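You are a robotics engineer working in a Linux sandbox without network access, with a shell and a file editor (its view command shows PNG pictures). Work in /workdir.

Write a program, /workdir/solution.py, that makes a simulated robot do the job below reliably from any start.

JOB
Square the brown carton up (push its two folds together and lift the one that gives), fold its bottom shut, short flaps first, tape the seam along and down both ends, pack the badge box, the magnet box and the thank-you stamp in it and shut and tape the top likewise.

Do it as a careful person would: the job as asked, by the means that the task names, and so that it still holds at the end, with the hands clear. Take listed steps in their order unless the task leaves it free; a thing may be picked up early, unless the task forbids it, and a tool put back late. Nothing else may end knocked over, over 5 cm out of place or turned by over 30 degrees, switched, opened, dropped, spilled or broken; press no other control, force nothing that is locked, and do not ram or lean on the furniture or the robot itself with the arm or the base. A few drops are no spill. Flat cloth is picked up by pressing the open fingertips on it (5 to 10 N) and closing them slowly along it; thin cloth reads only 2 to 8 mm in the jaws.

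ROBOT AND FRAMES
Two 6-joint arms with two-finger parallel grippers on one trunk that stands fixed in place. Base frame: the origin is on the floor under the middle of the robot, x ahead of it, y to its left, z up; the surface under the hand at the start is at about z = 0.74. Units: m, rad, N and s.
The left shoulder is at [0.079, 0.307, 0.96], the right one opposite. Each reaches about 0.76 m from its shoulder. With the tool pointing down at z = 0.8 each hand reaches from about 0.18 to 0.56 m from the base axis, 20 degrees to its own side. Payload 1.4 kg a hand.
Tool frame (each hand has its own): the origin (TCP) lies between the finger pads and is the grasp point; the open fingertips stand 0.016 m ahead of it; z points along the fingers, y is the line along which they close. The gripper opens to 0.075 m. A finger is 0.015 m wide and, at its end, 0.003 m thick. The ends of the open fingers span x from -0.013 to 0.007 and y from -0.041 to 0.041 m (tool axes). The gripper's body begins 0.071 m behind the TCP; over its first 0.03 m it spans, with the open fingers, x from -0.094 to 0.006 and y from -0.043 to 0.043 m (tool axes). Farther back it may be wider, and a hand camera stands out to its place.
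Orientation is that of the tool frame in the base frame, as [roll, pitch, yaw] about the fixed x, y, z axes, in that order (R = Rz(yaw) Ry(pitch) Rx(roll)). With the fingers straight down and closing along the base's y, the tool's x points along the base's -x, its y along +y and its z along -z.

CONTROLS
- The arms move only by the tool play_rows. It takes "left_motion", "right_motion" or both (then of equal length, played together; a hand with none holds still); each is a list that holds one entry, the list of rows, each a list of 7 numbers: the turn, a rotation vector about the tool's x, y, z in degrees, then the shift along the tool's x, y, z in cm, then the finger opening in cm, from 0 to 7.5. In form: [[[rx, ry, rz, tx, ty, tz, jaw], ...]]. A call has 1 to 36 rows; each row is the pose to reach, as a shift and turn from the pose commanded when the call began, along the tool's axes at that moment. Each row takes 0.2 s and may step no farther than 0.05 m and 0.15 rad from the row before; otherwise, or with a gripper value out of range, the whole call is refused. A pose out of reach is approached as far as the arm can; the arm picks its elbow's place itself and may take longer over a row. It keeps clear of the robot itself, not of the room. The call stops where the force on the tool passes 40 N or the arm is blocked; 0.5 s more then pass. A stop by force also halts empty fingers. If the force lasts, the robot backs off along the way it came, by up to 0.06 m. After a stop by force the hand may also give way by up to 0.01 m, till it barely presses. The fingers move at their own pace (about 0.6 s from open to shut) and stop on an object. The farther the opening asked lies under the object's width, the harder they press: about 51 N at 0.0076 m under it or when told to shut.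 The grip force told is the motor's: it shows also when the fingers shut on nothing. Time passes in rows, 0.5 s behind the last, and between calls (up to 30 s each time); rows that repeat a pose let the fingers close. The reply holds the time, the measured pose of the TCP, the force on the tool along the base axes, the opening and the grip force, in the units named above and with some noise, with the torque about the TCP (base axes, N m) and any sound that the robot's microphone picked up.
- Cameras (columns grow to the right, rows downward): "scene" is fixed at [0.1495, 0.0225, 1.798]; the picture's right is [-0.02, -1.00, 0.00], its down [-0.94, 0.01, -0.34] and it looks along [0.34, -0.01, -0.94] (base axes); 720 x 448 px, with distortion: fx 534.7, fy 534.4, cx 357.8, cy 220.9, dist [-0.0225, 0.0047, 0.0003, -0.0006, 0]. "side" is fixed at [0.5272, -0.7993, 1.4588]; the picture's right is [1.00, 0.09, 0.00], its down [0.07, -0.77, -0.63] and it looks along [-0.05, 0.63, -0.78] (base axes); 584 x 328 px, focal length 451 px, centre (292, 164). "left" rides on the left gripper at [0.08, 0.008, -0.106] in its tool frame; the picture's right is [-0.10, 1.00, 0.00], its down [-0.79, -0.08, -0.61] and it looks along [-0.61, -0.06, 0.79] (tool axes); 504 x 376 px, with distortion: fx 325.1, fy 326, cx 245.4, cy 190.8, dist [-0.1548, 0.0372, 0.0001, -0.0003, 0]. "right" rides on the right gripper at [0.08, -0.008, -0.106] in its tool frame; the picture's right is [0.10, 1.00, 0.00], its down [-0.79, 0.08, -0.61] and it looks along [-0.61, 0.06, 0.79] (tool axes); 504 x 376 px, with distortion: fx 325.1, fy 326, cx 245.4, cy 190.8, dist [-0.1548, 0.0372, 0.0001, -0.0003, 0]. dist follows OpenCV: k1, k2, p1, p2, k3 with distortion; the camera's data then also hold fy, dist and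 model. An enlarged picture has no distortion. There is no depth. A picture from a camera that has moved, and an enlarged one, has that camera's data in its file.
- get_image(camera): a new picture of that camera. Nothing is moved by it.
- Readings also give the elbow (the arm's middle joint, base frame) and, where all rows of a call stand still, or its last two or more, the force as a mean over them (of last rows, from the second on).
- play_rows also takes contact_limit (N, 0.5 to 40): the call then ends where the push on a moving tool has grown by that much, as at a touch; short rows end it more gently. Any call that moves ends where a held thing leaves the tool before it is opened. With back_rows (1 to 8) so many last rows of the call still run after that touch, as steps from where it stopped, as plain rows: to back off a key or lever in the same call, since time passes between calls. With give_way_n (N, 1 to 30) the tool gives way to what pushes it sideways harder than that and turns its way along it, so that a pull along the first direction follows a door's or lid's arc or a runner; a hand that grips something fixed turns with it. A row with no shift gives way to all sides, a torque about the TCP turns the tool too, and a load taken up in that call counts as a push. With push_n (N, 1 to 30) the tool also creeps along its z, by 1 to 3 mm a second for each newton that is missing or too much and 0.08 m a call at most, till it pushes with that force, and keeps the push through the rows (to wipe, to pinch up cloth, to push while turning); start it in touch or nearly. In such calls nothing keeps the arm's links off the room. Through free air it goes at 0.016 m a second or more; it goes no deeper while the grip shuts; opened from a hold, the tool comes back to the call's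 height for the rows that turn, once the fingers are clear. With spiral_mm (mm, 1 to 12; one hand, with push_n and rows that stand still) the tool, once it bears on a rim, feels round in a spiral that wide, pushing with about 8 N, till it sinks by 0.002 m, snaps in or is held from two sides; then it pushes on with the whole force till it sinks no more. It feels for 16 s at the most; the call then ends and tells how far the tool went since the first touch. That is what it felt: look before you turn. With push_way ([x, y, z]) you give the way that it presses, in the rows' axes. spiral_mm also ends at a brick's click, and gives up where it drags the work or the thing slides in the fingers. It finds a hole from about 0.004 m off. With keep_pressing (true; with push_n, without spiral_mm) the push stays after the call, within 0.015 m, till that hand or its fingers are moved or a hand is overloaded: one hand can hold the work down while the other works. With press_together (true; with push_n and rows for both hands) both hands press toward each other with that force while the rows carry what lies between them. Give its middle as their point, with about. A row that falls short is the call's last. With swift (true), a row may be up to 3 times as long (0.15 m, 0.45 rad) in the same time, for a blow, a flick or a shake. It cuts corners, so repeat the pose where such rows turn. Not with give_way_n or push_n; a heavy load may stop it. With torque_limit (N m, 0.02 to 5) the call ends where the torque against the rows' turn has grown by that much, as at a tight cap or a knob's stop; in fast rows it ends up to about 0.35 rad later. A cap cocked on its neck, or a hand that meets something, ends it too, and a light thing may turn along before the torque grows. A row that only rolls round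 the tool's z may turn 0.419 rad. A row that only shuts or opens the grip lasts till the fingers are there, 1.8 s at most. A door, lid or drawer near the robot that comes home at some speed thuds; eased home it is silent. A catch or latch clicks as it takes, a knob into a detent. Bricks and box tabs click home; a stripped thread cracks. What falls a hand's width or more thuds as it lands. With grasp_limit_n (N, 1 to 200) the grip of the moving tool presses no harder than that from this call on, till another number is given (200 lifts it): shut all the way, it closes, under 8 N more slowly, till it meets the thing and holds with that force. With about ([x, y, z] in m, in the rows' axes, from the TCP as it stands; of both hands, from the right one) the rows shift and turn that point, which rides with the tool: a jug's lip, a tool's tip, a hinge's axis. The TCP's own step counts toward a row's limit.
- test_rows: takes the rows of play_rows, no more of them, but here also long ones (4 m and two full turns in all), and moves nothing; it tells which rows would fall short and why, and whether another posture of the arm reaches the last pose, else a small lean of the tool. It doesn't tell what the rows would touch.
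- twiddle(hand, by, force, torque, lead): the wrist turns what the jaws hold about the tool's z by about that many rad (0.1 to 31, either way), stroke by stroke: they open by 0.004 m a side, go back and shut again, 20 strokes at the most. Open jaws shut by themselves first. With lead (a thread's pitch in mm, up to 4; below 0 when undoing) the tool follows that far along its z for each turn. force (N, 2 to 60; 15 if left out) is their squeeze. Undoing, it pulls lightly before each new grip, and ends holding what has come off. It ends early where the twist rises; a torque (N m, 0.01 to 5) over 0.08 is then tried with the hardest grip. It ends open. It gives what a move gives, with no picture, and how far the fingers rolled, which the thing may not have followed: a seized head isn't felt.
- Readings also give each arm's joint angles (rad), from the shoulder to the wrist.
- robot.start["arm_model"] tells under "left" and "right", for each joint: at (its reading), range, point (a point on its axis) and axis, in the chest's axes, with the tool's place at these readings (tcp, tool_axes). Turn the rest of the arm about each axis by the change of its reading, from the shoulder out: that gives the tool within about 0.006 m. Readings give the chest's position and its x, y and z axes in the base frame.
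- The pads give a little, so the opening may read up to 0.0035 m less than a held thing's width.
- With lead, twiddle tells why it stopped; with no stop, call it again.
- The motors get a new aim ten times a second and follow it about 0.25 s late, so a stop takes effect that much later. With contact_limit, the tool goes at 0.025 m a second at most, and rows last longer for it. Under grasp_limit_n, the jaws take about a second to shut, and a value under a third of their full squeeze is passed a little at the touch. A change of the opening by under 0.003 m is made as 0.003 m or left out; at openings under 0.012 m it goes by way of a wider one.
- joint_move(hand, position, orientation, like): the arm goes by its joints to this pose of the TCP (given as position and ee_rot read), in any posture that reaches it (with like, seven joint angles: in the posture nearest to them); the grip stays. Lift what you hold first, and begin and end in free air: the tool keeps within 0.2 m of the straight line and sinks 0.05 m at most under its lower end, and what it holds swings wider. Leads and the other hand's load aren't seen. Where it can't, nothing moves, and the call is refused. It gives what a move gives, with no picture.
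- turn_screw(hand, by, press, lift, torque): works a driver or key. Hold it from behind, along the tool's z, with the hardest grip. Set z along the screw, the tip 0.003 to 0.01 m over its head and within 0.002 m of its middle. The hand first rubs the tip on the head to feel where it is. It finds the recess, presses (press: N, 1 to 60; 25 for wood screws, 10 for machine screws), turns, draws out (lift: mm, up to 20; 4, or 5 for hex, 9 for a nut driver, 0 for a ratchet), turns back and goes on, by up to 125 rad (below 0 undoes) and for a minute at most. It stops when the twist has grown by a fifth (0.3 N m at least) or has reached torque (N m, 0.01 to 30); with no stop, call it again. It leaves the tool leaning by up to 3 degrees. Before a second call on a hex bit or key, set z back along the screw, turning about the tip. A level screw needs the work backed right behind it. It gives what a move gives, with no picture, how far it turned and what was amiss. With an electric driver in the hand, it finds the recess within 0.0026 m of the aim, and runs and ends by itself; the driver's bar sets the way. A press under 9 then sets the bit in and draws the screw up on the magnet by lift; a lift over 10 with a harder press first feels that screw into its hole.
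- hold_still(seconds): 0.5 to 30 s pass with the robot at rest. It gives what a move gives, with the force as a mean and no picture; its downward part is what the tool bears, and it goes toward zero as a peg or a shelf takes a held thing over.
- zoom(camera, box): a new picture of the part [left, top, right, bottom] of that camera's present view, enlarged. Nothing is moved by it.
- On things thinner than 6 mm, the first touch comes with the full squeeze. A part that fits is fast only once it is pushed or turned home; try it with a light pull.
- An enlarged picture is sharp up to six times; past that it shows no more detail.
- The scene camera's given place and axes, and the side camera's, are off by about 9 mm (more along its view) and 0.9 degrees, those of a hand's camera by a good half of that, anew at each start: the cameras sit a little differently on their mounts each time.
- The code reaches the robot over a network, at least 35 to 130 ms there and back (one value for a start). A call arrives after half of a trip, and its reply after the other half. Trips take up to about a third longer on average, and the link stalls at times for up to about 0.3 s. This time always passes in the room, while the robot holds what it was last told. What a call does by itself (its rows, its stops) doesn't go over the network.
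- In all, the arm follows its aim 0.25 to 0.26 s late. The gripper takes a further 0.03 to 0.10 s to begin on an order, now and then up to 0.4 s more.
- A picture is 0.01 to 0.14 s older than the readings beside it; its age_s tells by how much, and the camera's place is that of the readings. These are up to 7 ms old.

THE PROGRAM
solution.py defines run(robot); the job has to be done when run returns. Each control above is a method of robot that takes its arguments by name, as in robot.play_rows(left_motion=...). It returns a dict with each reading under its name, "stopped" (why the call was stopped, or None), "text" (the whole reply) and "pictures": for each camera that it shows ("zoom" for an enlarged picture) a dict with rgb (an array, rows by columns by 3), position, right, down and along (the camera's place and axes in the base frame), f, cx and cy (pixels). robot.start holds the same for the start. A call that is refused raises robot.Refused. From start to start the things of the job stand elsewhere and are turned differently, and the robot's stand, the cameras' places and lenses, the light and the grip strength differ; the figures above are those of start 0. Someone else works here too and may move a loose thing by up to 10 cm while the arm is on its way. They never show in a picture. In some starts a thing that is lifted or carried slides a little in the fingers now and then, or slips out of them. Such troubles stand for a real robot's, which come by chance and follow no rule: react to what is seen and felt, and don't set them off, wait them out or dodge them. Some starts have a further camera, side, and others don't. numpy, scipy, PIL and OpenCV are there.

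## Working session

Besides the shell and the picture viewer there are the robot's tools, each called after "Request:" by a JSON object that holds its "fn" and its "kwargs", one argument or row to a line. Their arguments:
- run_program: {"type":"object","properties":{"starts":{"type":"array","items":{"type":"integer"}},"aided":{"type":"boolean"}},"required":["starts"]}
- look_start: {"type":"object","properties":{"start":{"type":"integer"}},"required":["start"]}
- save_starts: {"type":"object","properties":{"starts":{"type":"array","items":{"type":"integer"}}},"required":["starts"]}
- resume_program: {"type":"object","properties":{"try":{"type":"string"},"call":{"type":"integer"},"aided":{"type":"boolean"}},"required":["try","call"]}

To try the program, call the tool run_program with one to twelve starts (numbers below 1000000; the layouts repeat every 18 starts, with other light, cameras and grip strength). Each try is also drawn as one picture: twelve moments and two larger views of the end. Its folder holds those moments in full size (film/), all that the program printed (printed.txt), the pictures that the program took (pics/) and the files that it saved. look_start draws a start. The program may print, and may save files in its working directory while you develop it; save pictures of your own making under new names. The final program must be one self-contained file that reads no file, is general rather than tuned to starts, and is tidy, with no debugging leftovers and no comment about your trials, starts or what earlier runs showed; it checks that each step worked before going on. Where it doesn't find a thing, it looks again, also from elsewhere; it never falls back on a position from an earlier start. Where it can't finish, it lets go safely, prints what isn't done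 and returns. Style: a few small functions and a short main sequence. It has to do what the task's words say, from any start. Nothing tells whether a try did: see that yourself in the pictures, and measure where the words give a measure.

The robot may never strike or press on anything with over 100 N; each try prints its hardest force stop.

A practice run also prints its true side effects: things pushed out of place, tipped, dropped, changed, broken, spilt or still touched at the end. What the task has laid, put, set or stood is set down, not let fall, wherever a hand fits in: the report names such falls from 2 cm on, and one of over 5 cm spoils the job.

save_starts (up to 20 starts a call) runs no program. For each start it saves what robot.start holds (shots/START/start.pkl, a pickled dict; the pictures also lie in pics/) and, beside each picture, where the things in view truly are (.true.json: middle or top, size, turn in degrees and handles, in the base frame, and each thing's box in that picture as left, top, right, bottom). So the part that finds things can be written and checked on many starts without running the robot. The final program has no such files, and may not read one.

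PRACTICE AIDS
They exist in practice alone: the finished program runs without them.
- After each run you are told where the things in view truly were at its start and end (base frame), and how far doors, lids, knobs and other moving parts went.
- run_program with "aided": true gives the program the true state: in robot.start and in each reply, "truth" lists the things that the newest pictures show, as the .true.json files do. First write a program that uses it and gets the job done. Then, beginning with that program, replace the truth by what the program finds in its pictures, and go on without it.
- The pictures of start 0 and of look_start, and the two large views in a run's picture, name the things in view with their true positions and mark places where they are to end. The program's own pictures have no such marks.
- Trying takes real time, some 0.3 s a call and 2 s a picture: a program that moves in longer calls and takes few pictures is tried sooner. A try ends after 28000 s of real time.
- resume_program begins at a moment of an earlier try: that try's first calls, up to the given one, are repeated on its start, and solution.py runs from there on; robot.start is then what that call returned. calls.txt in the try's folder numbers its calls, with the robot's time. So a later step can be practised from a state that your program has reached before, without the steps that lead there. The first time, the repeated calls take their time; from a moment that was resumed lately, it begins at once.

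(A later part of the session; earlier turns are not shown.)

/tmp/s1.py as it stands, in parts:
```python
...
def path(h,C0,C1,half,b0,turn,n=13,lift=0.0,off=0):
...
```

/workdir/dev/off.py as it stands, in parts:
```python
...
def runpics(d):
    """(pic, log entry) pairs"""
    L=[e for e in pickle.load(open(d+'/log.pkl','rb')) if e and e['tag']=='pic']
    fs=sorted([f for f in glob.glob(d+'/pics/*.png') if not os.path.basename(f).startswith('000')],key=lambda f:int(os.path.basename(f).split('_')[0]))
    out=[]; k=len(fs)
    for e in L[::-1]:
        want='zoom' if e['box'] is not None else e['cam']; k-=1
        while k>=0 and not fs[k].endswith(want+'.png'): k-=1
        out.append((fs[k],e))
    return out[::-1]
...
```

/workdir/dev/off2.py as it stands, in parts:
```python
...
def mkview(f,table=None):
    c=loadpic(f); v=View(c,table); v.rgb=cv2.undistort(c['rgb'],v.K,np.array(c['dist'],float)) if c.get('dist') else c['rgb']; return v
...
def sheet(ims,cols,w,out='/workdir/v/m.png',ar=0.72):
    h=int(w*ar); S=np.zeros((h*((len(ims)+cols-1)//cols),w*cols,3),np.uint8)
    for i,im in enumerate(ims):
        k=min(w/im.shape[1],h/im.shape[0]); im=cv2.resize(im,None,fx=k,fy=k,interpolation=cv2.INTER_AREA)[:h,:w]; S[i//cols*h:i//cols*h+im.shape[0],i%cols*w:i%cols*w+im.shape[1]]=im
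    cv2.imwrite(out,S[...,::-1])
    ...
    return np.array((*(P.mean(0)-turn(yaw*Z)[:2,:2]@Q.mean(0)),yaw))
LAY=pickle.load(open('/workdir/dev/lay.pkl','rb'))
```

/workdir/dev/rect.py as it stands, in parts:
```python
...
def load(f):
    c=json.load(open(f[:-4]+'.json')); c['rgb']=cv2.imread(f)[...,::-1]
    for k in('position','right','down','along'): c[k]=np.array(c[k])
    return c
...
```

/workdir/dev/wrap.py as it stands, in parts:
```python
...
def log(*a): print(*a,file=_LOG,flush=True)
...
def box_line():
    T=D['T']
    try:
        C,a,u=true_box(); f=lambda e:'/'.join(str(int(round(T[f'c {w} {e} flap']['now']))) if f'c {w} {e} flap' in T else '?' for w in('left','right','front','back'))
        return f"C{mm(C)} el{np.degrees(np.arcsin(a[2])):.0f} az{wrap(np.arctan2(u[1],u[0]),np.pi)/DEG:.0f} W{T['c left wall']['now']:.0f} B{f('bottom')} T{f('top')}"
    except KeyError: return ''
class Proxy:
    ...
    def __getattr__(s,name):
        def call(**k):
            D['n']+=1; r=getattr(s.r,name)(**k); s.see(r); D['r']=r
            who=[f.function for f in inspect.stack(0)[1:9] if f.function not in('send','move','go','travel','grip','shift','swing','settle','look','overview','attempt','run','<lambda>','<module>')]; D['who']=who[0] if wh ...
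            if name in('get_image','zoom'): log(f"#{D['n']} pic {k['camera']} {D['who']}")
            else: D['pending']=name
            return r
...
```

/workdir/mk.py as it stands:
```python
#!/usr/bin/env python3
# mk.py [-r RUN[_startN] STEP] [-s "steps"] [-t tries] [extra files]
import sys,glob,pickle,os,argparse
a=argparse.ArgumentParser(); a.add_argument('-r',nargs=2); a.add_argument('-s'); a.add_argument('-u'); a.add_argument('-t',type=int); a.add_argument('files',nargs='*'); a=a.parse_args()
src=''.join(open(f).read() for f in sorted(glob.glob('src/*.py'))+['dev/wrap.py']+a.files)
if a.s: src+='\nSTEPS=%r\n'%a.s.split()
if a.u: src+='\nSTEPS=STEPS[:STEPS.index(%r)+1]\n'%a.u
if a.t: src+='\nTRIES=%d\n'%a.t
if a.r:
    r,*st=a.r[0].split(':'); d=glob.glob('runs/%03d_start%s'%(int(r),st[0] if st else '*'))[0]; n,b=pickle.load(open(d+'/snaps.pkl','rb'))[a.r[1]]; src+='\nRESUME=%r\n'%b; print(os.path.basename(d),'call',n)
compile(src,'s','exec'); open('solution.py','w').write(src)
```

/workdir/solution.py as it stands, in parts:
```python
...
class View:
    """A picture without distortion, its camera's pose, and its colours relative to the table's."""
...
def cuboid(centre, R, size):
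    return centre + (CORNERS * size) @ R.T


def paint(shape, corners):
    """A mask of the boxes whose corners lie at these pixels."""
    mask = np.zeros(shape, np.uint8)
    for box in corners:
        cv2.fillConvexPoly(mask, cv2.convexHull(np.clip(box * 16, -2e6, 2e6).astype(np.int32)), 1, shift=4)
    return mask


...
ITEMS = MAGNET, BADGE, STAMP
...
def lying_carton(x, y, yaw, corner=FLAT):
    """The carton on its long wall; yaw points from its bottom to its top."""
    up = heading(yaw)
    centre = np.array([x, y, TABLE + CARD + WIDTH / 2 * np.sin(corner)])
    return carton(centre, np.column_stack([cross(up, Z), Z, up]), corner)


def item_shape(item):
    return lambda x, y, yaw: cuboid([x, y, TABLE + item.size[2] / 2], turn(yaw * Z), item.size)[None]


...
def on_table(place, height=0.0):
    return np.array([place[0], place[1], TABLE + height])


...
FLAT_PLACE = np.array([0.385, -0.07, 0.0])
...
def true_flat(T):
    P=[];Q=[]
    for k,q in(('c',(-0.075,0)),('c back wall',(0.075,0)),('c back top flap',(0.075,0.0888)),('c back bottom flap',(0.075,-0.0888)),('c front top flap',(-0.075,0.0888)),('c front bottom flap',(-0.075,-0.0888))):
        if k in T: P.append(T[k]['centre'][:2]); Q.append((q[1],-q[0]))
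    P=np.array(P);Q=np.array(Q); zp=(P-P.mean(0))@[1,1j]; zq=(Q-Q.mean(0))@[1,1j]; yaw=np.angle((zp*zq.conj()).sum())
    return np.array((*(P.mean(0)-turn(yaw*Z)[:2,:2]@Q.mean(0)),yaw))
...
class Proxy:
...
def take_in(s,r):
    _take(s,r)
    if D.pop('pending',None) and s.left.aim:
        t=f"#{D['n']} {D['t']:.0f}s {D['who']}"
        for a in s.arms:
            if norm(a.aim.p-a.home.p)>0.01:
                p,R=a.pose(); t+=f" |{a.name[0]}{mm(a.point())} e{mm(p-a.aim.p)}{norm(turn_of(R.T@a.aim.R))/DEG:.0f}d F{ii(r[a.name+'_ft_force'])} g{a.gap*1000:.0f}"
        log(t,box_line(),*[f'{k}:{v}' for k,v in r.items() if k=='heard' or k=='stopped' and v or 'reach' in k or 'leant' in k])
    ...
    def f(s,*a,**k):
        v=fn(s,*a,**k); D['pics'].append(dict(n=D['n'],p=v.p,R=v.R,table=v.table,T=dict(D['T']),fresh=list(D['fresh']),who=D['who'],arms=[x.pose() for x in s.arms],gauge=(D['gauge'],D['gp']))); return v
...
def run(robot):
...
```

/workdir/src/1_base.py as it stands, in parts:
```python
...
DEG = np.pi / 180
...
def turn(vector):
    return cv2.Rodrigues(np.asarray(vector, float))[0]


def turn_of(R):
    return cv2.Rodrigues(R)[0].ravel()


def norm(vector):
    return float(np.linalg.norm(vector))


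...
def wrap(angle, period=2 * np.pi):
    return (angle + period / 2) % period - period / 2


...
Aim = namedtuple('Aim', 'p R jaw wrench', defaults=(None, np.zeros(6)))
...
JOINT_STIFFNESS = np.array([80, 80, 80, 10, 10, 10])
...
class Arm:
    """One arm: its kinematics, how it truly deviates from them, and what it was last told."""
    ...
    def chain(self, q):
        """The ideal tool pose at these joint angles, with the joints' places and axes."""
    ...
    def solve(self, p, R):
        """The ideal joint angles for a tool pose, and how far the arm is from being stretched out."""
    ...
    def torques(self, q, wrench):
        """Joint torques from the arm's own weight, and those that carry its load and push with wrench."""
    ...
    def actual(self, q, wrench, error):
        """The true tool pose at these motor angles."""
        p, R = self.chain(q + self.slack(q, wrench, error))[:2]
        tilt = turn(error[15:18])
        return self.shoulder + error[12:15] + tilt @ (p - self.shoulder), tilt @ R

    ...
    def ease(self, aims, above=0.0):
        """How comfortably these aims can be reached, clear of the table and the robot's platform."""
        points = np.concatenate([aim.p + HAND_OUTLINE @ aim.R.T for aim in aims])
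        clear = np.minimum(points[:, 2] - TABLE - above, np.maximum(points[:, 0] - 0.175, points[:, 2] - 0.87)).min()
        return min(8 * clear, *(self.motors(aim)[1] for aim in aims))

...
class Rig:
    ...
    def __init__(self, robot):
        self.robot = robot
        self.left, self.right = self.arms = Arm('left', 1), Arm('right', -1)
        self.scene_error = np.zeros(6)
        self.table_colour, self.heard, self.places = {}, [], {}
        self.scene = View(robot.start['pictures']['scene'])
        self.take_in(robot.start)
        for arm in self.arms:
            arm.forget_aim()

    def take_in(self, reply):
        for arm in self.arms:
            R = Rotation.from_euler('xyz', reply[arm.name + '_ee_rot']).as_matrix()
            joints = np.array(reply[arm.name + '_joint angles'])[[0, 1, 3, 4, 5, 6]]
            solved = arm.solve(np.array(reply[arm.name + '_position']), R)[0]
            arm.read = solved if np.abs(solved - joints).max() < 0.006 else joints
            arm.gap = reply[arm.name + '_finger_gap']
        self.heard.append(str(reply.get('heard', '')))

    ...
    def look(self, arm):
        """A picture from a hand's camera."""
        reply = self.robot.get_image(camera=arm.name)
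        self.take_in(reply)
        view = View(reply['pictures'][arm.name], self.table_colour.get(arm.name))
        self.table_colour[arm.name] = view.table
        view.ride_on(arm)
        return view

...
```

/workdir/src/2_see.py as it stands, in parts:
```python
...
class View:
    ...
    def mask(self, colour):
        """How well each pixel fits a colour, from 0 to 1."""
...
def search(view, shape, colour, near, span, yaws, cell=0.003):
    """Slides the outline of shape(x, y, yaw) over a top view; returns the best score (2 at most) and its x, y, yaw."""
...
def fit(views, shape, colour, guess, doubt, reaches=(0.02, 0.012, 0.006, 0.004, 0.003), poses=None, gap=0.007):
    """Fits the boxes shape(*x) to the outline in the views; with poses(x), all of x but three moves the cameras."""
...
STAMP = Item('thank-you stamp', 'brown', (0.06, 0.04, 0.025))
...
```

```bash
cd /workdir; cat runs/053_start1/log.txt | tail -20
```

```text
    ~~~~^^^^^
  File "solution.py", line 667, in calibrate
    views = [view] + survey(rig, rig.left, on_table(place)) + survey(rig, rig.right, on_table(place))
                     ~~~~~~^^^^^^^^^^^^^^^^^^^^^^^^^^^^^^^^
  File "solution.py", line 657, in survey
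    views.append(rig.look(arm))
                 ~~~~~~~~^^^^^
  File "solution.py", line 878, in f
    v=fn(s,*a,**k); D['pics'].append(dict(n=D['n'],p=v.p,R=v.R,table=v.table,T=dict(D['T']),fresh=list(D['fresh']),who=D['who'],arms=[x.pose() for x in s.arms],gauge=(D['gauge'],D['gp']))); return v
  File "solution.py", line 326, in look
    self.take_in(reply)
    ~~~~~~~~~~~~^^^^^^^
  File "solution.py", line 868, in take_in
    _take(s,r)
    ~~~~~^^^^^
  File "solution.py", line 246, in take_in
    R = Rotation.from_euler('xyz', reply[arm.name + '_ee_rot']).as_matrix()
                                   ~~~~~^^^^^^^^^^^^^^^^^^^^^^
KeyError: 'left_ee_rot'
```

```bash
cd /workdir; python3 - <<'E'
s=open('src/1_base.py').read()
s=s.replace('''        reply = self.robot.get_image(camera=arm.name)
        self.take_in(reply)
        view = View(reply['pictures'][arm.name], self.table_colour.get(arm.name))
''','''        view = View(self.robot.get_image(camera=arm.name)['pictures'][arm.name], self.table_colour.get(arm.name))
''')
open('src/1_base.py','w').write(s)
E
cat > dev/mock.py <<'E'
"""kinematic stand-in: catches python errors and unreachable aims. usage: mock.py start"""
import sys,os,pickle,inspect
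os.makedirs('/tmp/mock',exist_ok=True); src=open('/workdir/solution.py').read(); ST=int(sys.argv[1]) if len(sys.argv)>1 else 1
START=pickle.load(open(f'/workdir/shots/{ST}/start.pkl','rb')); LAY=pickle.load(open('/workdir/dev/lay.pkl','rb'))[ST]
os.chdir('/tmp/mock'); exec(compile(src,'/workdir/solution.py','exec'))
COL=dict(table=(105,130,160),brown=(150,115,75),pink=(200,95,150),teal=(30,125,120),tape=(150,85,30),dark=(40,30,20))
W=dict(flat=true_flat(LAY),box=None,held={},items={it.name:np.r_[LAY[it.name]['centre'][:2],LAY[it.name]['yaw']*DEG] for it in ITEMS},extra=[])
exec(open('/workdir/dev/mock_script.py').read())
class Refused(Exception): pass
class Mock:
    Refused=Refused
    def __init__(s):
        s.arms={n:Arm(n,k) for n,k in(('left',1),('right',-1))}; s.t=0; s.pics=0; s.start=dict(START); s.worst={}
        s.P={n:(np.array(START[n+'_position']),Rotation.from_euler('xyz',START[n+'_ee_rot']).as_matrix()) for n in s.arms}; s.gap={n:0.075 for n in s.arms}
        s.mount={n:(s.P[n][1].T@(np.array(c['position'])-s.P[n][0]),s.P[n][1].T@np.column_stack([c['right'],c['down'],c['along']])) for n in s.arms for c in[START['pictures'][n]]}
        if 'RESUME' in globals():
            for n,a in zip(s.arms,pickle.loads(RESUME)[1]['arms']): s.P[n]=a['sent']
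        s.start['pictures']={'scene':s.render('scene')}
    def read(s,n):
        a=s.arms[n]; q=a.solve(*s.P[n])[0]
        if RIG: b=RIG.arms[n=='right']; q=q-b.lead-b.torques(q,b.aim.wrench)[1]/JOINT_STIFFNESS
        return (q,*a.chain(q)[:2])
    def true(s,n): a=s.arms[n]; return a.actual(s.read(n)[0],np.zeros(6),a.error)
    def reply(s):
        r=dict(stopped=None,time=s.t)
        for n in s.arms:
            q,p,R=s.read(n); r.update({n+'_position':p,n+'_ee_rot':Rotation.from_matrix(R).as_euler('xyz'),n+'_joint angles':np.insert(q,2,0),n+'_finger_gap':s.gap[n],n+'_ft_force':[0,0,0]})
        script(s,[f.function for f in inspect.stack(0)],r); return r
    def play_rows(s,**k):
        who=[f.function for f in inspect.stack(0)[2:9] if f.function not in('send','move','go','travel','grip','shift','settle','call')][0]
        for n in s.arms:
            if n+'_motion' in k:
                rows=np.array(k[n+'_motion'][0]); p0,R0=s.P[n]; assert len(rows)<=36 and np.isfinite(rows).all()
                for r in rows:
                    p,R=p0+R0@r[3:6]/100,R0@turn(r[:3]*DEG); assert norm(p-s.P[n][0])<=0.05 and norm(turn_of(R.T@s.P[n][1]))<=0.15; s.P[n]=p,R
                    e=s.arms[n].ease([Aim(p,R)]); s.worst[who,n]=min(e,s.worst.get((who,n),9))
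                s.gap[n]=jaws(s,n,rows[-1,6]/100)
        s.t+=0.2*len(rows)+0.6; return s.reply()
    def joint_move(s,hand,position,orientation,like):
        s.P[hand]=np.array(position),Rotation.from_euler('xyz',orientation).as_matrix(); s.t+=1.3; return s.reply()
    def render(s,cam,box=None):
        c=dict(START['pictures'][cam]); c['dist']=None; H,Wd=c['rgb'].shape[:2]; s.pics+=1
        p,R=np.array(c['position']),np.column_stack([c['right'],c['down'],c['along']])
        if cam in s.arms:
            m=s.mount[cam]; _,pr,Rr=s.read(cam); Rc=Rr@m[1]; c.update(position=pr+Rr@m[0],right=Rc[:,0],down=Rc[:,1],along=Rc[:,2]); pt,Rt=s.true(cam); p,R=pt+Rt@m[0],Rt@m[1]
        if box: k=500/max(box[2]-box[0],box[3]-box[1]); c.update(f=c['f']*k,fy=c['f']*k,cx=(c['cx']-box[0])*k,cy=(c['cy']-box[1])*k); H,Wd=int((box[3]-box[1])*k),int((box[2]-box[0])*k)
        im=np.zeros((H,Wd,3),np.uint8); im[:]=COL['table']
        for col,B in things():
            d=(B-p)@R; uv=d[...,:2]/np.maximum(d[...,2:],0.01)*[c['f'],c['fy']]+[c['cx'],c['cy']]; im[paint((H,Wd),uv[(d[...,2]>0.02).all(1)])>0]=COL[col]
        c['rgb']=im; return c
    def get_image(s,camera): return dict(pictures={camera:s.render(camera)})
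    def zoom(s,camera,box): return dict(pictures={'zoom':s.render(camera,box)})
M=Mock(); run(M)
L=open('log.txt').read().split('\n'); i=next((i for i,l in enumerate(L) if 'CRASH' in l),len(L))
print('\n'.join([l for l in L[:i] if l.startswith('==') or 'TROUBLE' in l]+L[i:][-9:])); print('pics',M.pics,'tight:',{k:round(v,2) for k,v in M.worst.items() if v<0.03})
E
cat > dev/mock_script.py <<'E'
def things():
    out=[]
    if W['box'] is not None: out.append(('brown',W['box']))
    else:
        x,y,yaw=W['flat']; out+=[('brown',lying_carton(x,y,yaw)),('dark',np.array([cuboid(on_table((x,y),0.01)+turn(yaw*Z)@[k*0.088,0.035,0],turn(yaw*Z),(0.07,0.006,0.001)) for k in(1,-1)]))]
    return out+[(it.colour,item_shape(it)(*W['items'][it.name])) for it in ITEMS if it.name in W['items']]+W['extra']
def jaws(s,n,want):
    p,R=s.true(n)
    if n in W['held']:
        name,w=W['held'][n]
        if want<=w: return w
        del W['held'][n]
        if name in [it.name for it in ITEMS] and p[1]>0.2: W['items'][name]=np.r_[p[:2],np.arctan2(-R[0,1],R[1,1])]
    elif want<0.01<s.gap[n]:
        for it in ITEMS:
            if it.name in W['items'] and norm(p-on_table(W['items'][it.name],0.02))<0.02: W['held'][n]=it.name,it.size[1]; del W['items'][it.name]; return it.size[1]
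    return want
def script(s,who,r):
    if 'take' in who and s.gap['left']==0.02:
        for k,v in W['items'].items():
            if W.get('rake')==k and s.true('left')[0][2]>0.82: W['items'][k]=np.r_[s.true('left')[0][:2],v[2]]; W['rake']=None; break
            if norm(v[:2]-s.true('left')[0][:2])<0.07: W['rake']=k
    if 'centre_flat' in who and s.true('left')[0][2]<0.77: W['flat']=FLAT_PLACE.copy()
E
./mk.py; time python3 dev/mock.py 1
```

```text
== calibrate #0 0s 
    ~~~~^^^^^^^^^^^^^^^^^^^^^^^^^^^^^^^^^^^^^^^^^^^^^^^^^^^^^^^^^^^^^^^^^^^^^^^^^^^^^^^^^^^^^^^^^^^^^
  File "/workdir/solution.py", line 884, in note
    tf=true_flat(T); D['gauge']=F.x[:3]-tf; D['gp']=np.r_[tf[:2],0]; log('  gauge',np.round(D['gauge']*[1000,1000,1/DEG],1))
  File "/workdir/solution.py", line 841, in true_flat
    P=np.array(P);Q=np.array(Q); zp=(P-P.mean(0))@[1,1j]; zq=(Q-Q.mean(0))@[1,1j]; yaw=np.angle((zp*zq.conj()).sum())
                                    ~~~~~~~~~~~~~^~~~~~~
ValueError: matmul: Input operand 1 has a mismatch in its core dimension 0, with gufunc signature (n?,k),(k,m?)->(n?,m?) (size 2 is different from 0)


pics 22 tight: {}/workdir/solution.py:841: RuntimeWarning: Mean of empty slice.
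  P=np.array(P);Q=np.array(Q); zp=(P-P.mean(0))@[1,1j]; zq=(Q-Q.mean(0))@[1,1j]; yaw=np.angle((zp*zq.conj()).sum())
numpy/_core/_methods.py:144: RuntimeWarning: invalid value encountered in scalar divide
  ret = ret.dtype.type(ret / rcount)

real	0m4.442s
user	0m5.165s
sys	0m0.108s
```

```bash
cd /workdir; python3 - <<'E'
s=open('dev/wrap.py').read()
s=s.replace("""    T=D['T']
    try:
        if kind=='cal':""","""    T=D['T']
    try:
        if not T: log('  '+kind,*[x for x in a if not isinstance(x,Fit)])
        elif kind=='cal':""")
open('dev/wrap.py','w').write(s)
E
./mk.py; for s in 1 17 14; do python3 dev/mock.py $s; done
```

```text
== calibrate #0 0s 
== clear_table #63 46s 
== centre_flat #91 93s 
== end #101 110s 
pics 31 tight: {}
== calibrate #0 0s 
== clear_table #63 46s 
== centre_flat #88 88s 
== end #98 106s 
pics 30 tight: {('centre_flat', 'right'): np.float64(-0.0)}
== calibrate #0 0s 
== clear_table #63 46s 
== centre_flat #91 94s 
== end #101 112s 
pics 31 tight: {('take', 'left'): np.float64(0.03), ('centre_flat', 'left'): np.float64(0.0)}
```

Request:
{"fn": "run_program", "kwargs": {
  "starts": [1,5,17],
  "aided": true
}}

```text
start 1: the program ran to its end; ended at 290 s after 180 calls; force stops 0; side effects: none; picture: runs/054_start1/film.png
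truly, at the start (base frame, m): brown carton middle [0.357, -0.127, 0.742], turned -89.0 degrees; badge box middle [0.262, 0.081, 0.755], turned 151.0 degrees; brown carton inside top [0.312, -0.127, 0.818], turned -89.0 degrees; magnet box middle [0.373, 0.115, 0.757], turned -135.0 degrees; thank-you stamp middle [0.578, -0.041, 0.752], turned -154.0 degrees; brown carton back wall middle [0.358, -0.277, 0.751], turned to 178.0 degrees (shut 90.0, open 0.0); brown carton back bottom flap middle [0.269, -0.277, 0.751], turned to 0.0 degrees (shut 90.0, open 0.0); brown carton front bottom flap middle [0.268, -0.128, 0.742], turned to 0.0 degrees (shut 90.0, open 0.0); brown carton left wall middle [0.356, -0.092, 0.748], turned to 2.0 degrees (shut 90.0, open 0.0); brown carton back top flap middle [0.447, -0.276, 0.751], turned to 0.0 degrees (shut 90.0, open 0.0); brown carton left bottom flap middle [0.271, -0.092, 0.748], turned to 0.0 degrees (shut 90.0, open 0.0); brown carton front top flap middle [0.445, -0.126, 0.742], turned to 0.0 degrees (shut 90.0, open 0.0); brown carton left top flap middle [0.441, -0.091, 0.748], turned to 0.0 degrees (shut 90.0, open 0.0); teal tape gun middle [0.479, -0.595, 0.769], turned 20.0 degrees
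truly, at the end (base frame, m): brown carton middle [0.357, -0.127, 0.742], turned -89.0 degrees; badge box middle [0.409, 0.319, 0.755], turned -180.0 degrees; brown carton inside top [0.312, -0.127, 0.818], turned -89.0 degrees; magnet box middle [0.3, 0.32, 0.757], turned 180.0 degrees; thank-you stamp middle [0.487, 0.031, 0.76], turned -147.0 degrees; brown carton back bottom flap middle [0.269, -0.277, 0.751], turned to 0.0 degrees (shut 90.0, open 0.0); brown carton back wall middle [0.358, -0.277, 0.751], turned to 178.0 degrees (shut 90.0, open 0.0); brown carton back top flap middle [0.447, -0.276, 0.751], turned to 0.0 degrees (shut 90.0, open 0.0); brown carton front bottom flap middle [0.268, -0.128, 0.742], turned to 0.0 degrees (shut 90.0, open 0.0); teal tape gun middle [0.479, -0.595, 0.769], turned 20.0 degrees; brown carton left bottom flap middle [0.271, -0.092, 0.748], turned to 0.0 degrees (shut 90.0, open 0.0); brown carton left wall middle [0.356, -0.092, 0.748], turned to 2.0 degrees (shut 90.0, open 0.0); brown carton front top flap middle [0.445, -0.126, 0.742], turned to 0.0 degrees (shut 90.0, open 0.0)
truly, parts that move: brown carton back wall turns from 90 (shut) to 0 (open) degrees: 178 at the start, 178 to 178 on the way, 178 at the end; brown carton back bottom flap turns from 90 (shut) to 0 (open) degrees: 0 at the start, 0 to 0 on the way, 0 at the end; brown carton front bottom flap turns from 90 (shut) to 0 (open) degrees: 0 at the start, 0 to 0 on the way, 0 at the end; brown carton left wall turns from 90 (shut) to 0 (open) degrees: 2 at the start, 2 to 2 on the way, 2 at the end; brown carton back top flap turns from 90 (shut) to 0 (open) degrees: 0 at the start, 0 to 0 on the way, 0 at the end; brown carton left bottom flap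 turns from 90 (shut) to 0 (open) degrees: 0 at the start, 0 to 0 on the way, 0 at the end; brown carton front top flap turns from 90 (shut) to 0 (open) degrees: 0 at the start, 0 to 0 on the way, 0 at the end; brown carton left top flap turns from 90 (shut) to 0 (open) degrees: 0 at the start, 0 to 0 on the way, 0 at the end
clear_table: the thank-you stamp could not be taken
clear_table: the thank-you stamp could not be taken
clear_table: the thank-you stamp could not be taken

start 5: the program ran to its end; ended at 222 s after 164 calls; force stops 0; side effects: none; picture: runs/054_start5/film.png
truly, at the start (base frame, m): badge box middle [0.568, 0.063, 0.755], turned -179.0 degrees; brown carton inside top [0.39, -0.209, 0.818], turned -117.0 degrees; magnet box middle [0.428, 0.013, 0.757], turned 23.0 degrees; thank-you stamp middle [0.595, -0.097, 0.752], turned -149.0 degrees; brown carton back wall middle [0.362, -0.363, 0.751], turned to 178.0 degrees (shut 90.0, open 0.0); brown carton back bottom flap middle [0.283, -0.323, 0.751], turned to 0.0 degrees (shut 90.0, open 0.0); brown carton right wall middle [0.346, -0.395, 0.744], turned to 2.0 degrees (shut 90.0, open 0.0); brown carton right bottom flap middle [0.27, -0.356, 0.744], turned to -0.0 degrees (shut 90.0, open 0.0); brown carton back top flap middle [0.441, -0.403, 0.751], turned to 0.0 degrees (shut 90.0, open 0.0); brown carton right top flap middle [0.421, -0.433, 0.744], turned to -0.0 degrees (shut 90.0, open 0.0); brown carton front bottom flap middle [0.35, -0.189, 0.742], turned to 0.0 degrees (shut 90.0, open 0.0); brown carton left wall middle [0.446, -0.198, 0.748], turned to 2.0 degrees (shut 90.0, open 0.0); brown carton left bottom flap middle [0.37, -0.16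, 0.748], turned to 0.0 degrees (shut 90.0, open 0.0); brown carton front top flap middle [0.509, -0.27, 0.742], turned to 0.0 degrees (shut 90.0, open 0.0); brown carton left top flap middle [0.521, -0.237, 0.748], turned to 0.0 degrees (shut 90.0, open 0.0); teal tape gun middle [0.556, -0.662, 0.769], turned 19.0 degrees
truly, at the end (base frame, m): brown carton middle [0.43, -0.23, 0.742], turned -117.0 degrees; badge box middle [0.41, 0.322, 0.755], turned 180.0 degrees; brown carton inside top [0.39, -0.209, 0.818], turned -117.0 degrees; magnet box middle [0.304, 0.322, 0.757], turned 0.0 degrees; thank-you stamp middle [0.503, -0.015, 0.752], turned -142.0 degrees; brown carton back bottom flap middle [0.283, -0.323, 0.751], turned to 0.0 degrees (shut 90.0, open 0.0); brown carton right bottom flap middle [0.27, -0.356, 0.744], turned to -0.0 degrees (shut 90.0, open 0.0); brown carton back wall middle [0.362, -0.363, 0.751], turned to 178.0 degrees (shut 90.0, open 0.0); brown carton right wall middle [0.346, -0.395, 0.744], turned to 2.0 degrees (shut 90.0, open 0.0); brown carton back top flap middle [0.441, -0.403, 0.751], turned to 0.0 degrees (shut 90.0, open 0.0); brown carton right top flap middle [0.421, -0.433, 0.744], turned to -0.0 degrees (shut 90.0, open 0.0); brown carton front bottom flap middle [0.35, -0.189, 0.742], turned to 0.0 degrees (shut 90.0, open 0.0); brown carton left bottom flap middle [0.37, -0.16, 0.748], turned to 0.0 degrees (shut 90.0, open 0.0); brown carton left wall middle [0.446, -0.198, 0.748], turned to 2.0 degrees (shut 90.0, open 0.0); brown carton front top flap middle [0.509, -0.27, 0.742], turned to 0.0 degrees (shut 90.0, open 0.0); brown carton left top flap middle [0.521, -0.237, 0.748], turned to 0.0 degrees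 (shut 90.0, open 0.0)
truly, parts that move: brown carton back wall turns from 90 (shut) to 0 (open) degrees: 178 at the start, 178 to 178 on the way, 178 at the end; brown carton back bottom flap turns from 90 (shut) to 0 (open) degrees: 0 at the start, 0 to 0 on the way, 0 at the end; brown carton right wall turns from 90 (shut) to 0 (open) degrees: 2 at the start, 2 to 2 on the way, 2 at the end; brown carton right bottom flap turns from 90 (shut) to 0 (open) degrees: -0 at the start, -0 to -0 on the way, -0 at the end; brown carton back top flap turns from 90 (shut) to 0 (open) degrees: 0 at the start, 0 to 0 on the way, 0 at the end; brown carton right top flap turns from 90 (shut) to 0 (open) degrees: -0 at the start, -0 to -0 on the way, -0 at the end; brown carton front bottom flap turns from 90 (shut) to 0 (open) degrees: 0 at the start, 0 to 0 on the way, 0 at the end; brown carton left wall turns from 90 (shut) to 0 (open) degrees: 2 at the start, 2 to 2 on the way, 2 at the end
clear_table: the thank-you stamp could not be taken
clear_table: the thank-you stamp is nowhere to be seen
clear_table: the thank-you stamp is nowhere to be seen

start 17: the program ran to its end; ended at 103 s after 117 calls; force stops 0; side effects: none; picture: runs/054_start17/film.png
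truly, at the start (base frame, m): badge box middle [0.206, 0.041, 0.755], turned -30.0 degrees; brown carton inside top [0.273, -0.254, 0.818], turned -11.0 degrees; magnet box middle [0.327, 0.009, 0.757], turned 89.0 degrees; thank-you stamp middle [0.327, 0.112, 0.752], turned 128.0 degrees; brown carton left top flap middle [0.263, -0.12, 0.748], turned to 0.0 degrees (shut 90.0, open 0.0); brown carton front top flap middle [0.298, -0.123, 0.742], turned to 0.0 degrees (shut 90.0, open 0.0); brown carton left bottom flap middle [0.231, -0.287, 0.748], turned to 0.0 degrees (shut 90.0, open 0.0); brown carton front bottom flap middle [0.265, -0.298, 0.742], turned to 0.0 degrees (shut 90.0, open 0.0); brown carton left wall middle [0.247, -0.204, 0.748], turned to 2.0 degrees (shut 90.0, open 0.0); brown carton back bottom flap middle [0.412, -0.326, 0.751], turned to 0.0 degrees (shut 90.0, open 0.0); brown carton back top flap middle [0.446, -0.151, 0.751], turned to 0.0 degrees (shut 90.0, open 0.0); brown carton back wall middle [0.429, -0.238, 0.751], turned to 178.0 degrees (shut 90.0, open 0.0); brown carton right bottom flap middle [0.447, -0.328, 0.744], turned to -0.0 degrees (shut 90.0, open 0.0); teal tape gun middle [0.433, -0.545, 0.769], turned -8.0 degrees; leaflet middle [0.68, -0.115, 0.873], turned -94.0 degrees
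truly, at the end (base frame, m): brown carton middle [0.282, -0.21, 0.742], turned -11.0 degrees; badge box middle [0.206, 0.041, 0.755], turned -30.0 degrees; brown carton inside top [0.273, -0.254, 0.818], turned -11.0 degrees; magnet box middle [0.327, 0.009, 0.757], turned 89.0 degrees; thank-you stamp middle [0.327, 0.112, 0.752], turned 128.0 degrees; brown carton left bottom flap middle [0.231, -0.287, 0.748], turned to 0.0 degrees (shut 90.0, open 0.0); brown carton front bottom flap middle [0.265, -0.298, 0.742], turned to 0.0 degrees (shut 90.0, open 0.0); brown carton back bottom flap middle [0.412, -0.326, 0.751], turned to 0.0 degrees (shut 90.0, open 0.0); brown carton left wall middle [0.247, -0.204, 0.748], turned to 2.0 degrees (shut 90.0, open 0.0); brown carton right bottom flap middle [0.447, -0.328, 0.744], turned to -0.0 degrees (shut 90.0, open 0.0); brown carton back wall middle [0.429, -0.238, 0.751], turned to 178.0 degrees (shut 90.0, open 0.0); teal tape gun middle [0.433, -0.545, 0.769], turned -8.0 degrees; brown carton left top flap middle [0.263, -0.12, 0.748], turned to 0.0 degrees (shut 90.0, open 0.0); brown carton front top flap middle [0.298, -0.123, 0.742], turned to 0.0 degrees (shut 90.0, open 0.0); brown carton back top flap middle [0.446, -0.151, 0.751], turned to 0.0 degrees (shut 90.0, open 0.0)
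truly, parts that move: brown carton left top flap turns from 90 (shut) to 0 (open) degrees: 0 at the start, 0 to 0 on the way, 0 at the end; brown carton front top flap turns from 90 (shut) to 0 (open) degrees: 0 at the start, 0 to 0 on the way, 0 at the end; brown carton left bottom flap turns from 90 (shut) to 0 (open) degrees: 0 at the start, 0 to 0 on the way, 0 at the end; brown carton front bottom flap turns from 90 (shut) to 0 (open) degrees: 0 at the start, 0 to 0 on the way, 0 at the end; brown carton left wall turns from 90 (shut) to 0 (open) degrees: 2 at the start, 2 to 2 on the way, 2 at the end; brown carton back bottom flap turns from 90 (shut) to 0 (open) degrees: 0 at the start, 0 to 0 on the way, 0 at the end; brown carton back top flap turns from 90 (shut) to 0 (open) degrees: 0 at the start, 0 to 0 on the way, 0 at the end; brown carton back wall turns from 90 (shut) to 0 (open) degrees: 178 at the start, 178 to 178 on the way, 178 at the end
clear_table: the badge box is nowhere to be seen
clear_table: the badge box is nowhere to be seen
clear_table: the badge box is nowhere to be seen
```

```bash
cd /workdir; for s in 1 5 17; do echo "--- $s"; grep -v '^#' runs/054_start$s/log.txt | cut -c1-260; done
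```

```text
--- 1
== calibrate #0 0s 
  cal seen 0.79 matched 0.95 z [-0.9 -0.1 -0.1 0.6 -0.9 0.0 0.0 -0.8 -0.4 0.4 -0.3 -0.2 0.6 0.5 -0.5 1.0 -0.6 0.5 -0.1 -0.5 0.4 -0.3 -0.1 0.1 -0.3 -0.1 0.5 -0.8 -0.4 1.3 0.0 -0.4 -0.6 -0.2 0.0 0.1 -0.9 0.4 0.2 0.2 -1.1 -0.1 0.2 -0.4 -0.7 0.1 -0.7 0.3]
  gauge [-0.5  5.3  0.3]
== clear_table #63 52s 
  item magnet box [371 120] err [0 0] 0
  item badge box [258 85] err [-2 0] 0
  item thank-you stamp None
  item thank-you stamp [571 -30] err [-6 5] 5
  item thank-you stamp None
  item thank-you stamp None
  item thank-you stamp None
  item thank-you stamp None
  item thank-you stamp None
  TROUBLE clear_table the thank-you stamp could not be taken
  item thank-you stamp None
  item thank-you stamp None
  item thank-you stamp None
  item thank-you stamp None
  item thank-you stamp None
  item thank-you stamp None
  item thank-you stamp [557 -5] err [4 2] 1
  TROUBLE clear_table the thank-you stamp could not be taken
  item thank-you stamp None
  item thank-you stamp None
  item thank-you stamp None
  item thank-you stamp None
  item thank-you stamp None
  item thank-you stamp None
  item thank-you stamp None
  TROUBLE clear_table the thank-you stamp could not be taken
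== FAILED clear_table
--- 5
== calibrate #0 0s C[396 -296 746] el0 az63 W2 B0/0/0/0 T0/0/0/0
  cal seen 0.71 matched 0.91 z [-0.4 0.1 0.7 0.6 -0.6 0.7 0.0 0.1 -0.9 0.1 1.1 0.2 0.7 0.3 0.0 0.3 -2.3 0.2 -0.1 -0.2 0.9 -1.1 1.1 -0.1 0.3 -0.1 1.4 -0.4 0.9 -0.5 0.0 0.0 -0.5 -0.1 -1.0 -0.0 -0.0 0.1 0.7 0.6 -1.6 0.2 0.7 -0.0 0.0 -1.6 0.7 -0.1]
  gauge [-5.9  0.8 -0.1]
== clear_table #63 54s C[390 -296 746] el0 az63 W2 B0/0/0/0 T0/0/0/0
  item magnet box [421 15] err [-2 1] 0
  item badge box [561 67] err [-2 4] 0
  item thank-you stamp None
  item thank-you stamp None
  item thank-you stamp [583 -90] err [-7 7] 7
  item thank-you stamp [588 -90] err [-2 5] 3
  item thank-you stamp [586 -87] err [-3 7] 5
  item thank-you stamp [589 -90] err [-1 5] 0
  item thank-you stamp [584 -90] err [-5 4] 5
  TROUBLE clear_table the thank-you stamp could not be taken
  item thank-you stamp [575 -71] err [6 -5] 4
  item thank-you stamp [503 -17] err [-1 3] 1
  item thank-you stamp None
  item thank-you stamp None
  TROUBLE clear_table the thank-you stamp is nowhere to be seen
  TROUBLE clear_table the thank-you stamp is nowhere to be seen
== FAILED clear_table
--- 17
== calibrate #0 0s 
  cal seen 0.73 matched 0.93 z [0.0 -0.1 -0.4 0.3 -0.7 1.0 0.0 -0.7 -0.2 -0.7 0.4 -0.0 -0.4 -0.2 -0.1 0.8 -0.3 -0.0 0.1 -0.7 0.2 -0.4 0.1 -0.0 -0.4 0.1 1.0 1.0 -0.7 0.3 0.0 -0.3 -0.6 -0.9 0.9 0.1 1.2 -0.3 -0.1 -1.1 -0.3 -0.2 -1.1 -0.5 1.0 -0.8 0.3 0.2]
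  gauge [-11.8  -4.8  -0.7]
== clear_table #63 50s 
  TROUBLE clear_table the badge box is nowhere to be seen
  TROUBLE clear_table the badge box is nowhere to be seen
  TROUBLE clear_table the badge box is nowhere to be seen
== FAILED clear_table
```

```bash
cd /workdir; cat >> dev/off2.py <<'E'
def rundir(r):
    r,*st=str(r).split(':'); return glob.glob('/workdir/runs/%03d_start%s'%(int(r),st[0] if st else '*'))[0]
def views(r,who=None,cam=None):
    d=rundir(r); P=pickle.load(open(d+'/pics.pkl','rb'))
    fs=sorted([f for f in glob.glob(d+'/pics/*.png') if not os.path.basename(f).startswith('000')],key=lambda f:int(os.path.basename(f).split('_')[0]))[-len(P):]
    out=[]
    for f,e in zip(fs,P):
        if (who is None or e['who'] in who.split()) and (cam is None or any(f.endswith(c+'.png') for c in cam.split())): out.append((f,e))
    return out
def getview(fe):
    f,e=fe; v=mkview(f,e['table']); v.p,v.R=e['p'],e['R']; v.e=e; v.name=f"#{e['n']} {os.path.basename(f)[:-4]}"; return v
def masks(v,colour='brown'): return (np.dstack([v.mask(colour),v.mask('table')*0.4,v.mask('table')])*255).astype(np.uint8)
def label(im,t): im=im.copy(); cv2.putText(im,t,(4,im.shape[1]//22),0,im.shape[1]/700,(255,255,0),max(1,im.shape[1]//400)); return im
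E
cat > /tmp/a.py <<'E'
exec(open('dev/off2.py').read())
ims=[]
for r,k in(('54:1',2),('54:1',9),('54:5',2),('54:5',4)):
    v=getview(views(r,'take')[k]); ims+=[label(v.rgb,v.name),masks(v)]; c=v.e['T'][STAMP.name]['centre']
    sc,x=search(v,item_shape(STAMP),'brown',np.array(c[:2]),0.1,np.arange(-90,90,10)*DEG); F=fit([v],item_shape(STAMP),'brown',x,[.01,.01,.15],(0.012,0.008,0.005,0.003),gap=0.005); print(sc,x,F,c)
V=views('54:17','views_around'); print([os.path.basename(f) for f,e in V[:9]])
for k in(1,2,3,6): v=getview(V[k]); ims+=[label(v.rgb,v.name)]
sheet(ims,4,400)
E
python3 /tmp/a.py; sed -n '/item badge/,$p' runs/054_start1/log.txt | head -24 | cut -c1-150;  grep -A4 'thank-you stamp .588' runs/054_start5/log.txt | cut -c1-150
```

```text
  item badge box [258 85] err [-2 0] 0
#75 72s take |l[253 87 744] e[-3 0 -2]0d F[0 0 1] g75 
#76 75s take |l[253 87 742] e[-3 0 -4]0d F[0 -2 3] g49 
#77 78s put_aside |l[399 326 791] e[2 1 -1]1d F[-2 0 0] g49 
#78 79s put_aside |l[398 327 745] e[1 2 -3]0d F[1 0 0] g49 
#79 81s put_aside |l[398 327 744] e[1 2 -3]0d F[1 -1 1] g75 
#80 82s put_aside |l[399 327 823] e[1 2 -4]1d F[-1 0 -1] g75 
#81 85s take |l[547 -19 853] e[-4 -1 0]0d F[-3 2 0] g20 
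#82 pic left f
  item thank-you stamp None
#83 90s rest 
#84 pic scene f
#85 94s take |l[548 -17 849] e[-3 1 -4]1d F[-4 3 -1] g20 
#86 pic left f
  item thank-you stamp [571 -30] err [-6 5] 5
#87 100s take |l[494 19 822] e[0 0 -3]0d F[0 0 -1] g20 
#88 104s take |l[486 25 847] e[-2 1 1]1d F[-4 3 -1] g75 
#89 pic left f
  item thank-you stamp None
#90 108s rest 
#91 pic scene f
#92 113s take |l[536 -1 858] e[-4 0 -1]1d F[-4 2 -1] g20 
#93 pic left f
  item thank-you stamp None
  item thank-you stamp [588 -90] err [-2 5] 3
#94 122s take |l[559 -71 854] e[-3 0 1]1d F[0 -1 2] g20 C[390 -296 746] el0 az63 W2 B0/0/0/0 T0/0/0/0
#95 pic left f
  item thank-you stamp [586 -87] err [-3 7] 5
#96 127s take |l[515 -34 820] e[1 0 -5]1d F[0 0 -1] g20 C[390 -296 746] el0 az63 W2 B0/0/0/0 T0/0/0/0Traceback (most recent call last):
  File "/tmp/a.py", line 4, in <module>
    v=getview(views(r,'take')[k]); ims+=[label(v.rgb,v.name),masks(v)]; c=v.e['T'][STAMP.name]['centre']
              ~~~~~~~~~~~~~~~^^^
IndexError: list index out of range
```

View /workdir/v/m.png

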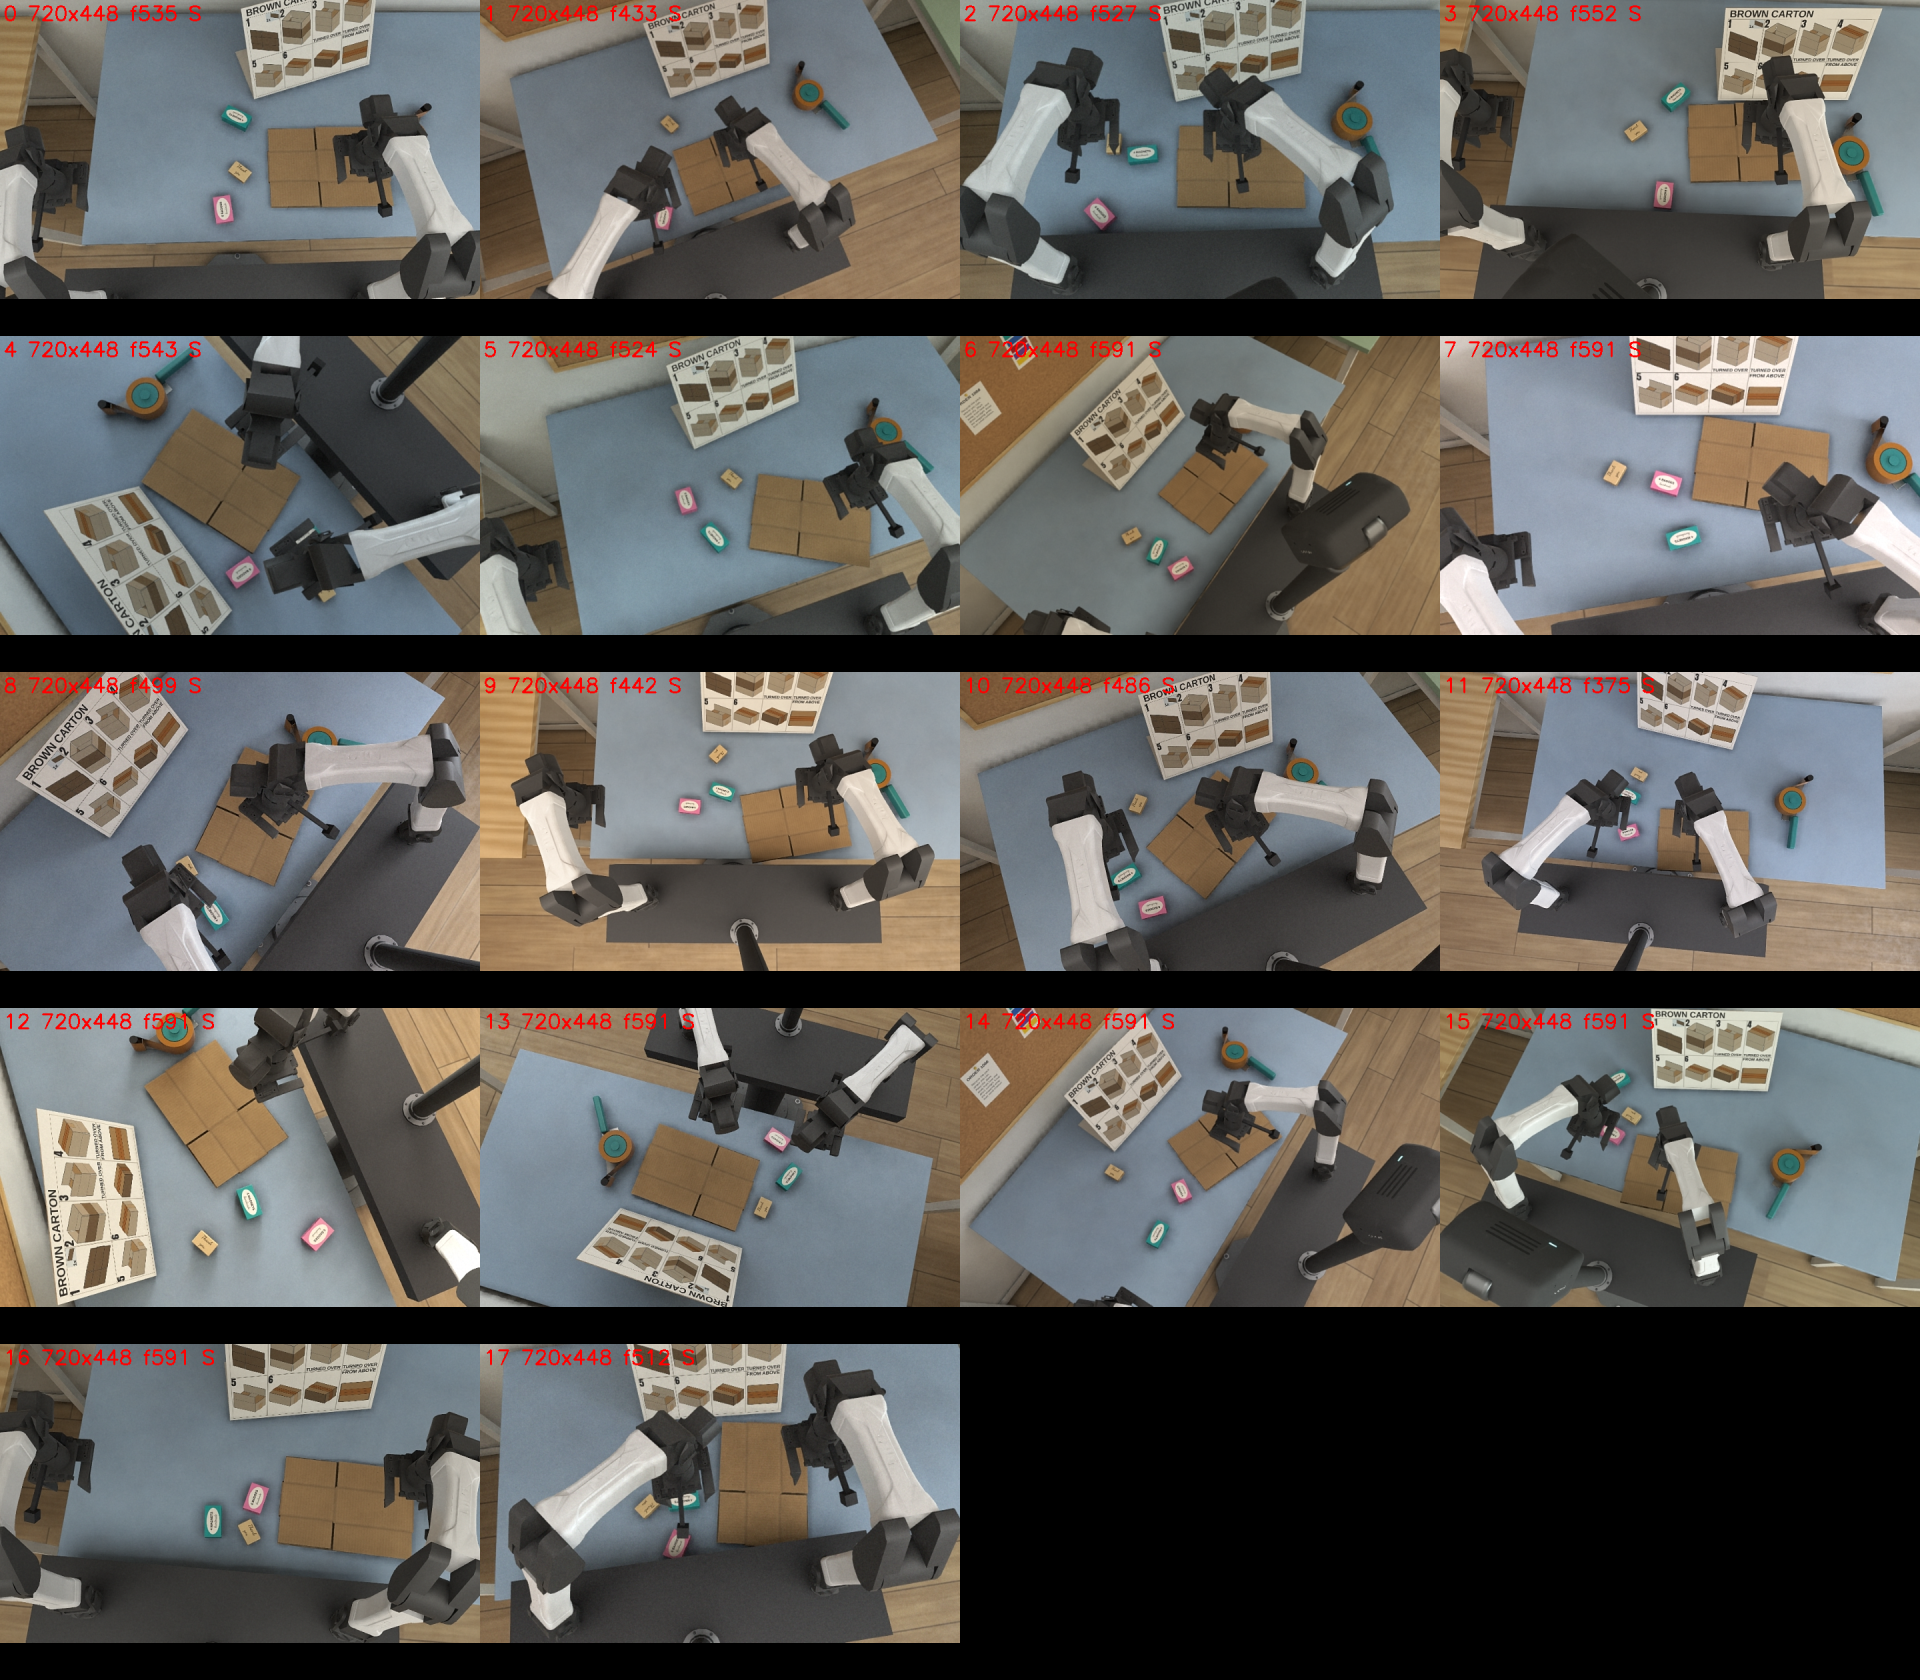

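```bash
cd /workdir; sed -i "s/'attempt','run','<lambda>'/'attempt','f','run','<lambda>'/" dev/wrap.py; sed -i "2i if os.path.exists('/workdir/v/m.png'): os.remove('/workdir/v/m.png')" dev/off2.py
cat > /tmp/a.py <<'E'
exec(open('dev/off2.py').read())
ims=[]
for r,n in(('54:1',82),('54:1',89),('54:1',93),('54:5',95)):
    v=getview([fe for fe in views(r) if fe[1]['n']==n][0]); ims+=[label(v.rgb,v.name),masks(v)]; c=v.e['T'][STAMP.name]['centre']
    sc,x=search(v,item_shape(STAMP),'brown',np.array(c[:2]),0.1,np.arange(-90,90,10)*DEG); F=fit([v],item_shape(STAMP),'brown',x,[.01,.01,.15],(0.012,0.008,0.005,0.003),gap=0.005); print(sc,x,F,c)
V=[fe for fe in views('54:17') if fe[1]['n']>63]
for k in(1,2,3,6): v=getview(V[k]); ims+=[label(v.rgb,v.name)]
sheet(ims,4,360)
E
python3 /tmp/a.py
```

```text
1.0952688455581665 [ 0.572 -0.032  0.698] Fit(x=array([ 0.57, -0.03,  0.51]), doubt=array([0.001, 0.001, 0.054]), seen=0.7777777777777778, matched=0.875) [0.578, -0.041, 0.752]
1.0218284130096436 [ 0.462 -0.043 -1.571] Fit(x=array([ 0.459, -0.044, -1.562]), doubt=array([0.001, 0.001, 0.03 ]), seen=0.44, matched=0.9166666666666666) [0.555, -0.013, 0.76]
1.1214609146118164 [ 0.561 -0.01   0.873] Fit(x=array([ 0.557, -0.005,  0.615]), doubt=array([0.001, 0.001, 0.053]), seen=0.6060606060606061, matched=0.7692307692307693) [0.555, -0.013, 0.76]
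1.2352043390274048 [ 0.586 -0.086  0.698] Fit(x=array([ 0.586, -0.087,  0.695]), doubt=array([0.001, 0.001, 0.046]), seen=0.9032258064516129, matched=0.9333333333333333) [0.595, -0.095, 0.752]
```

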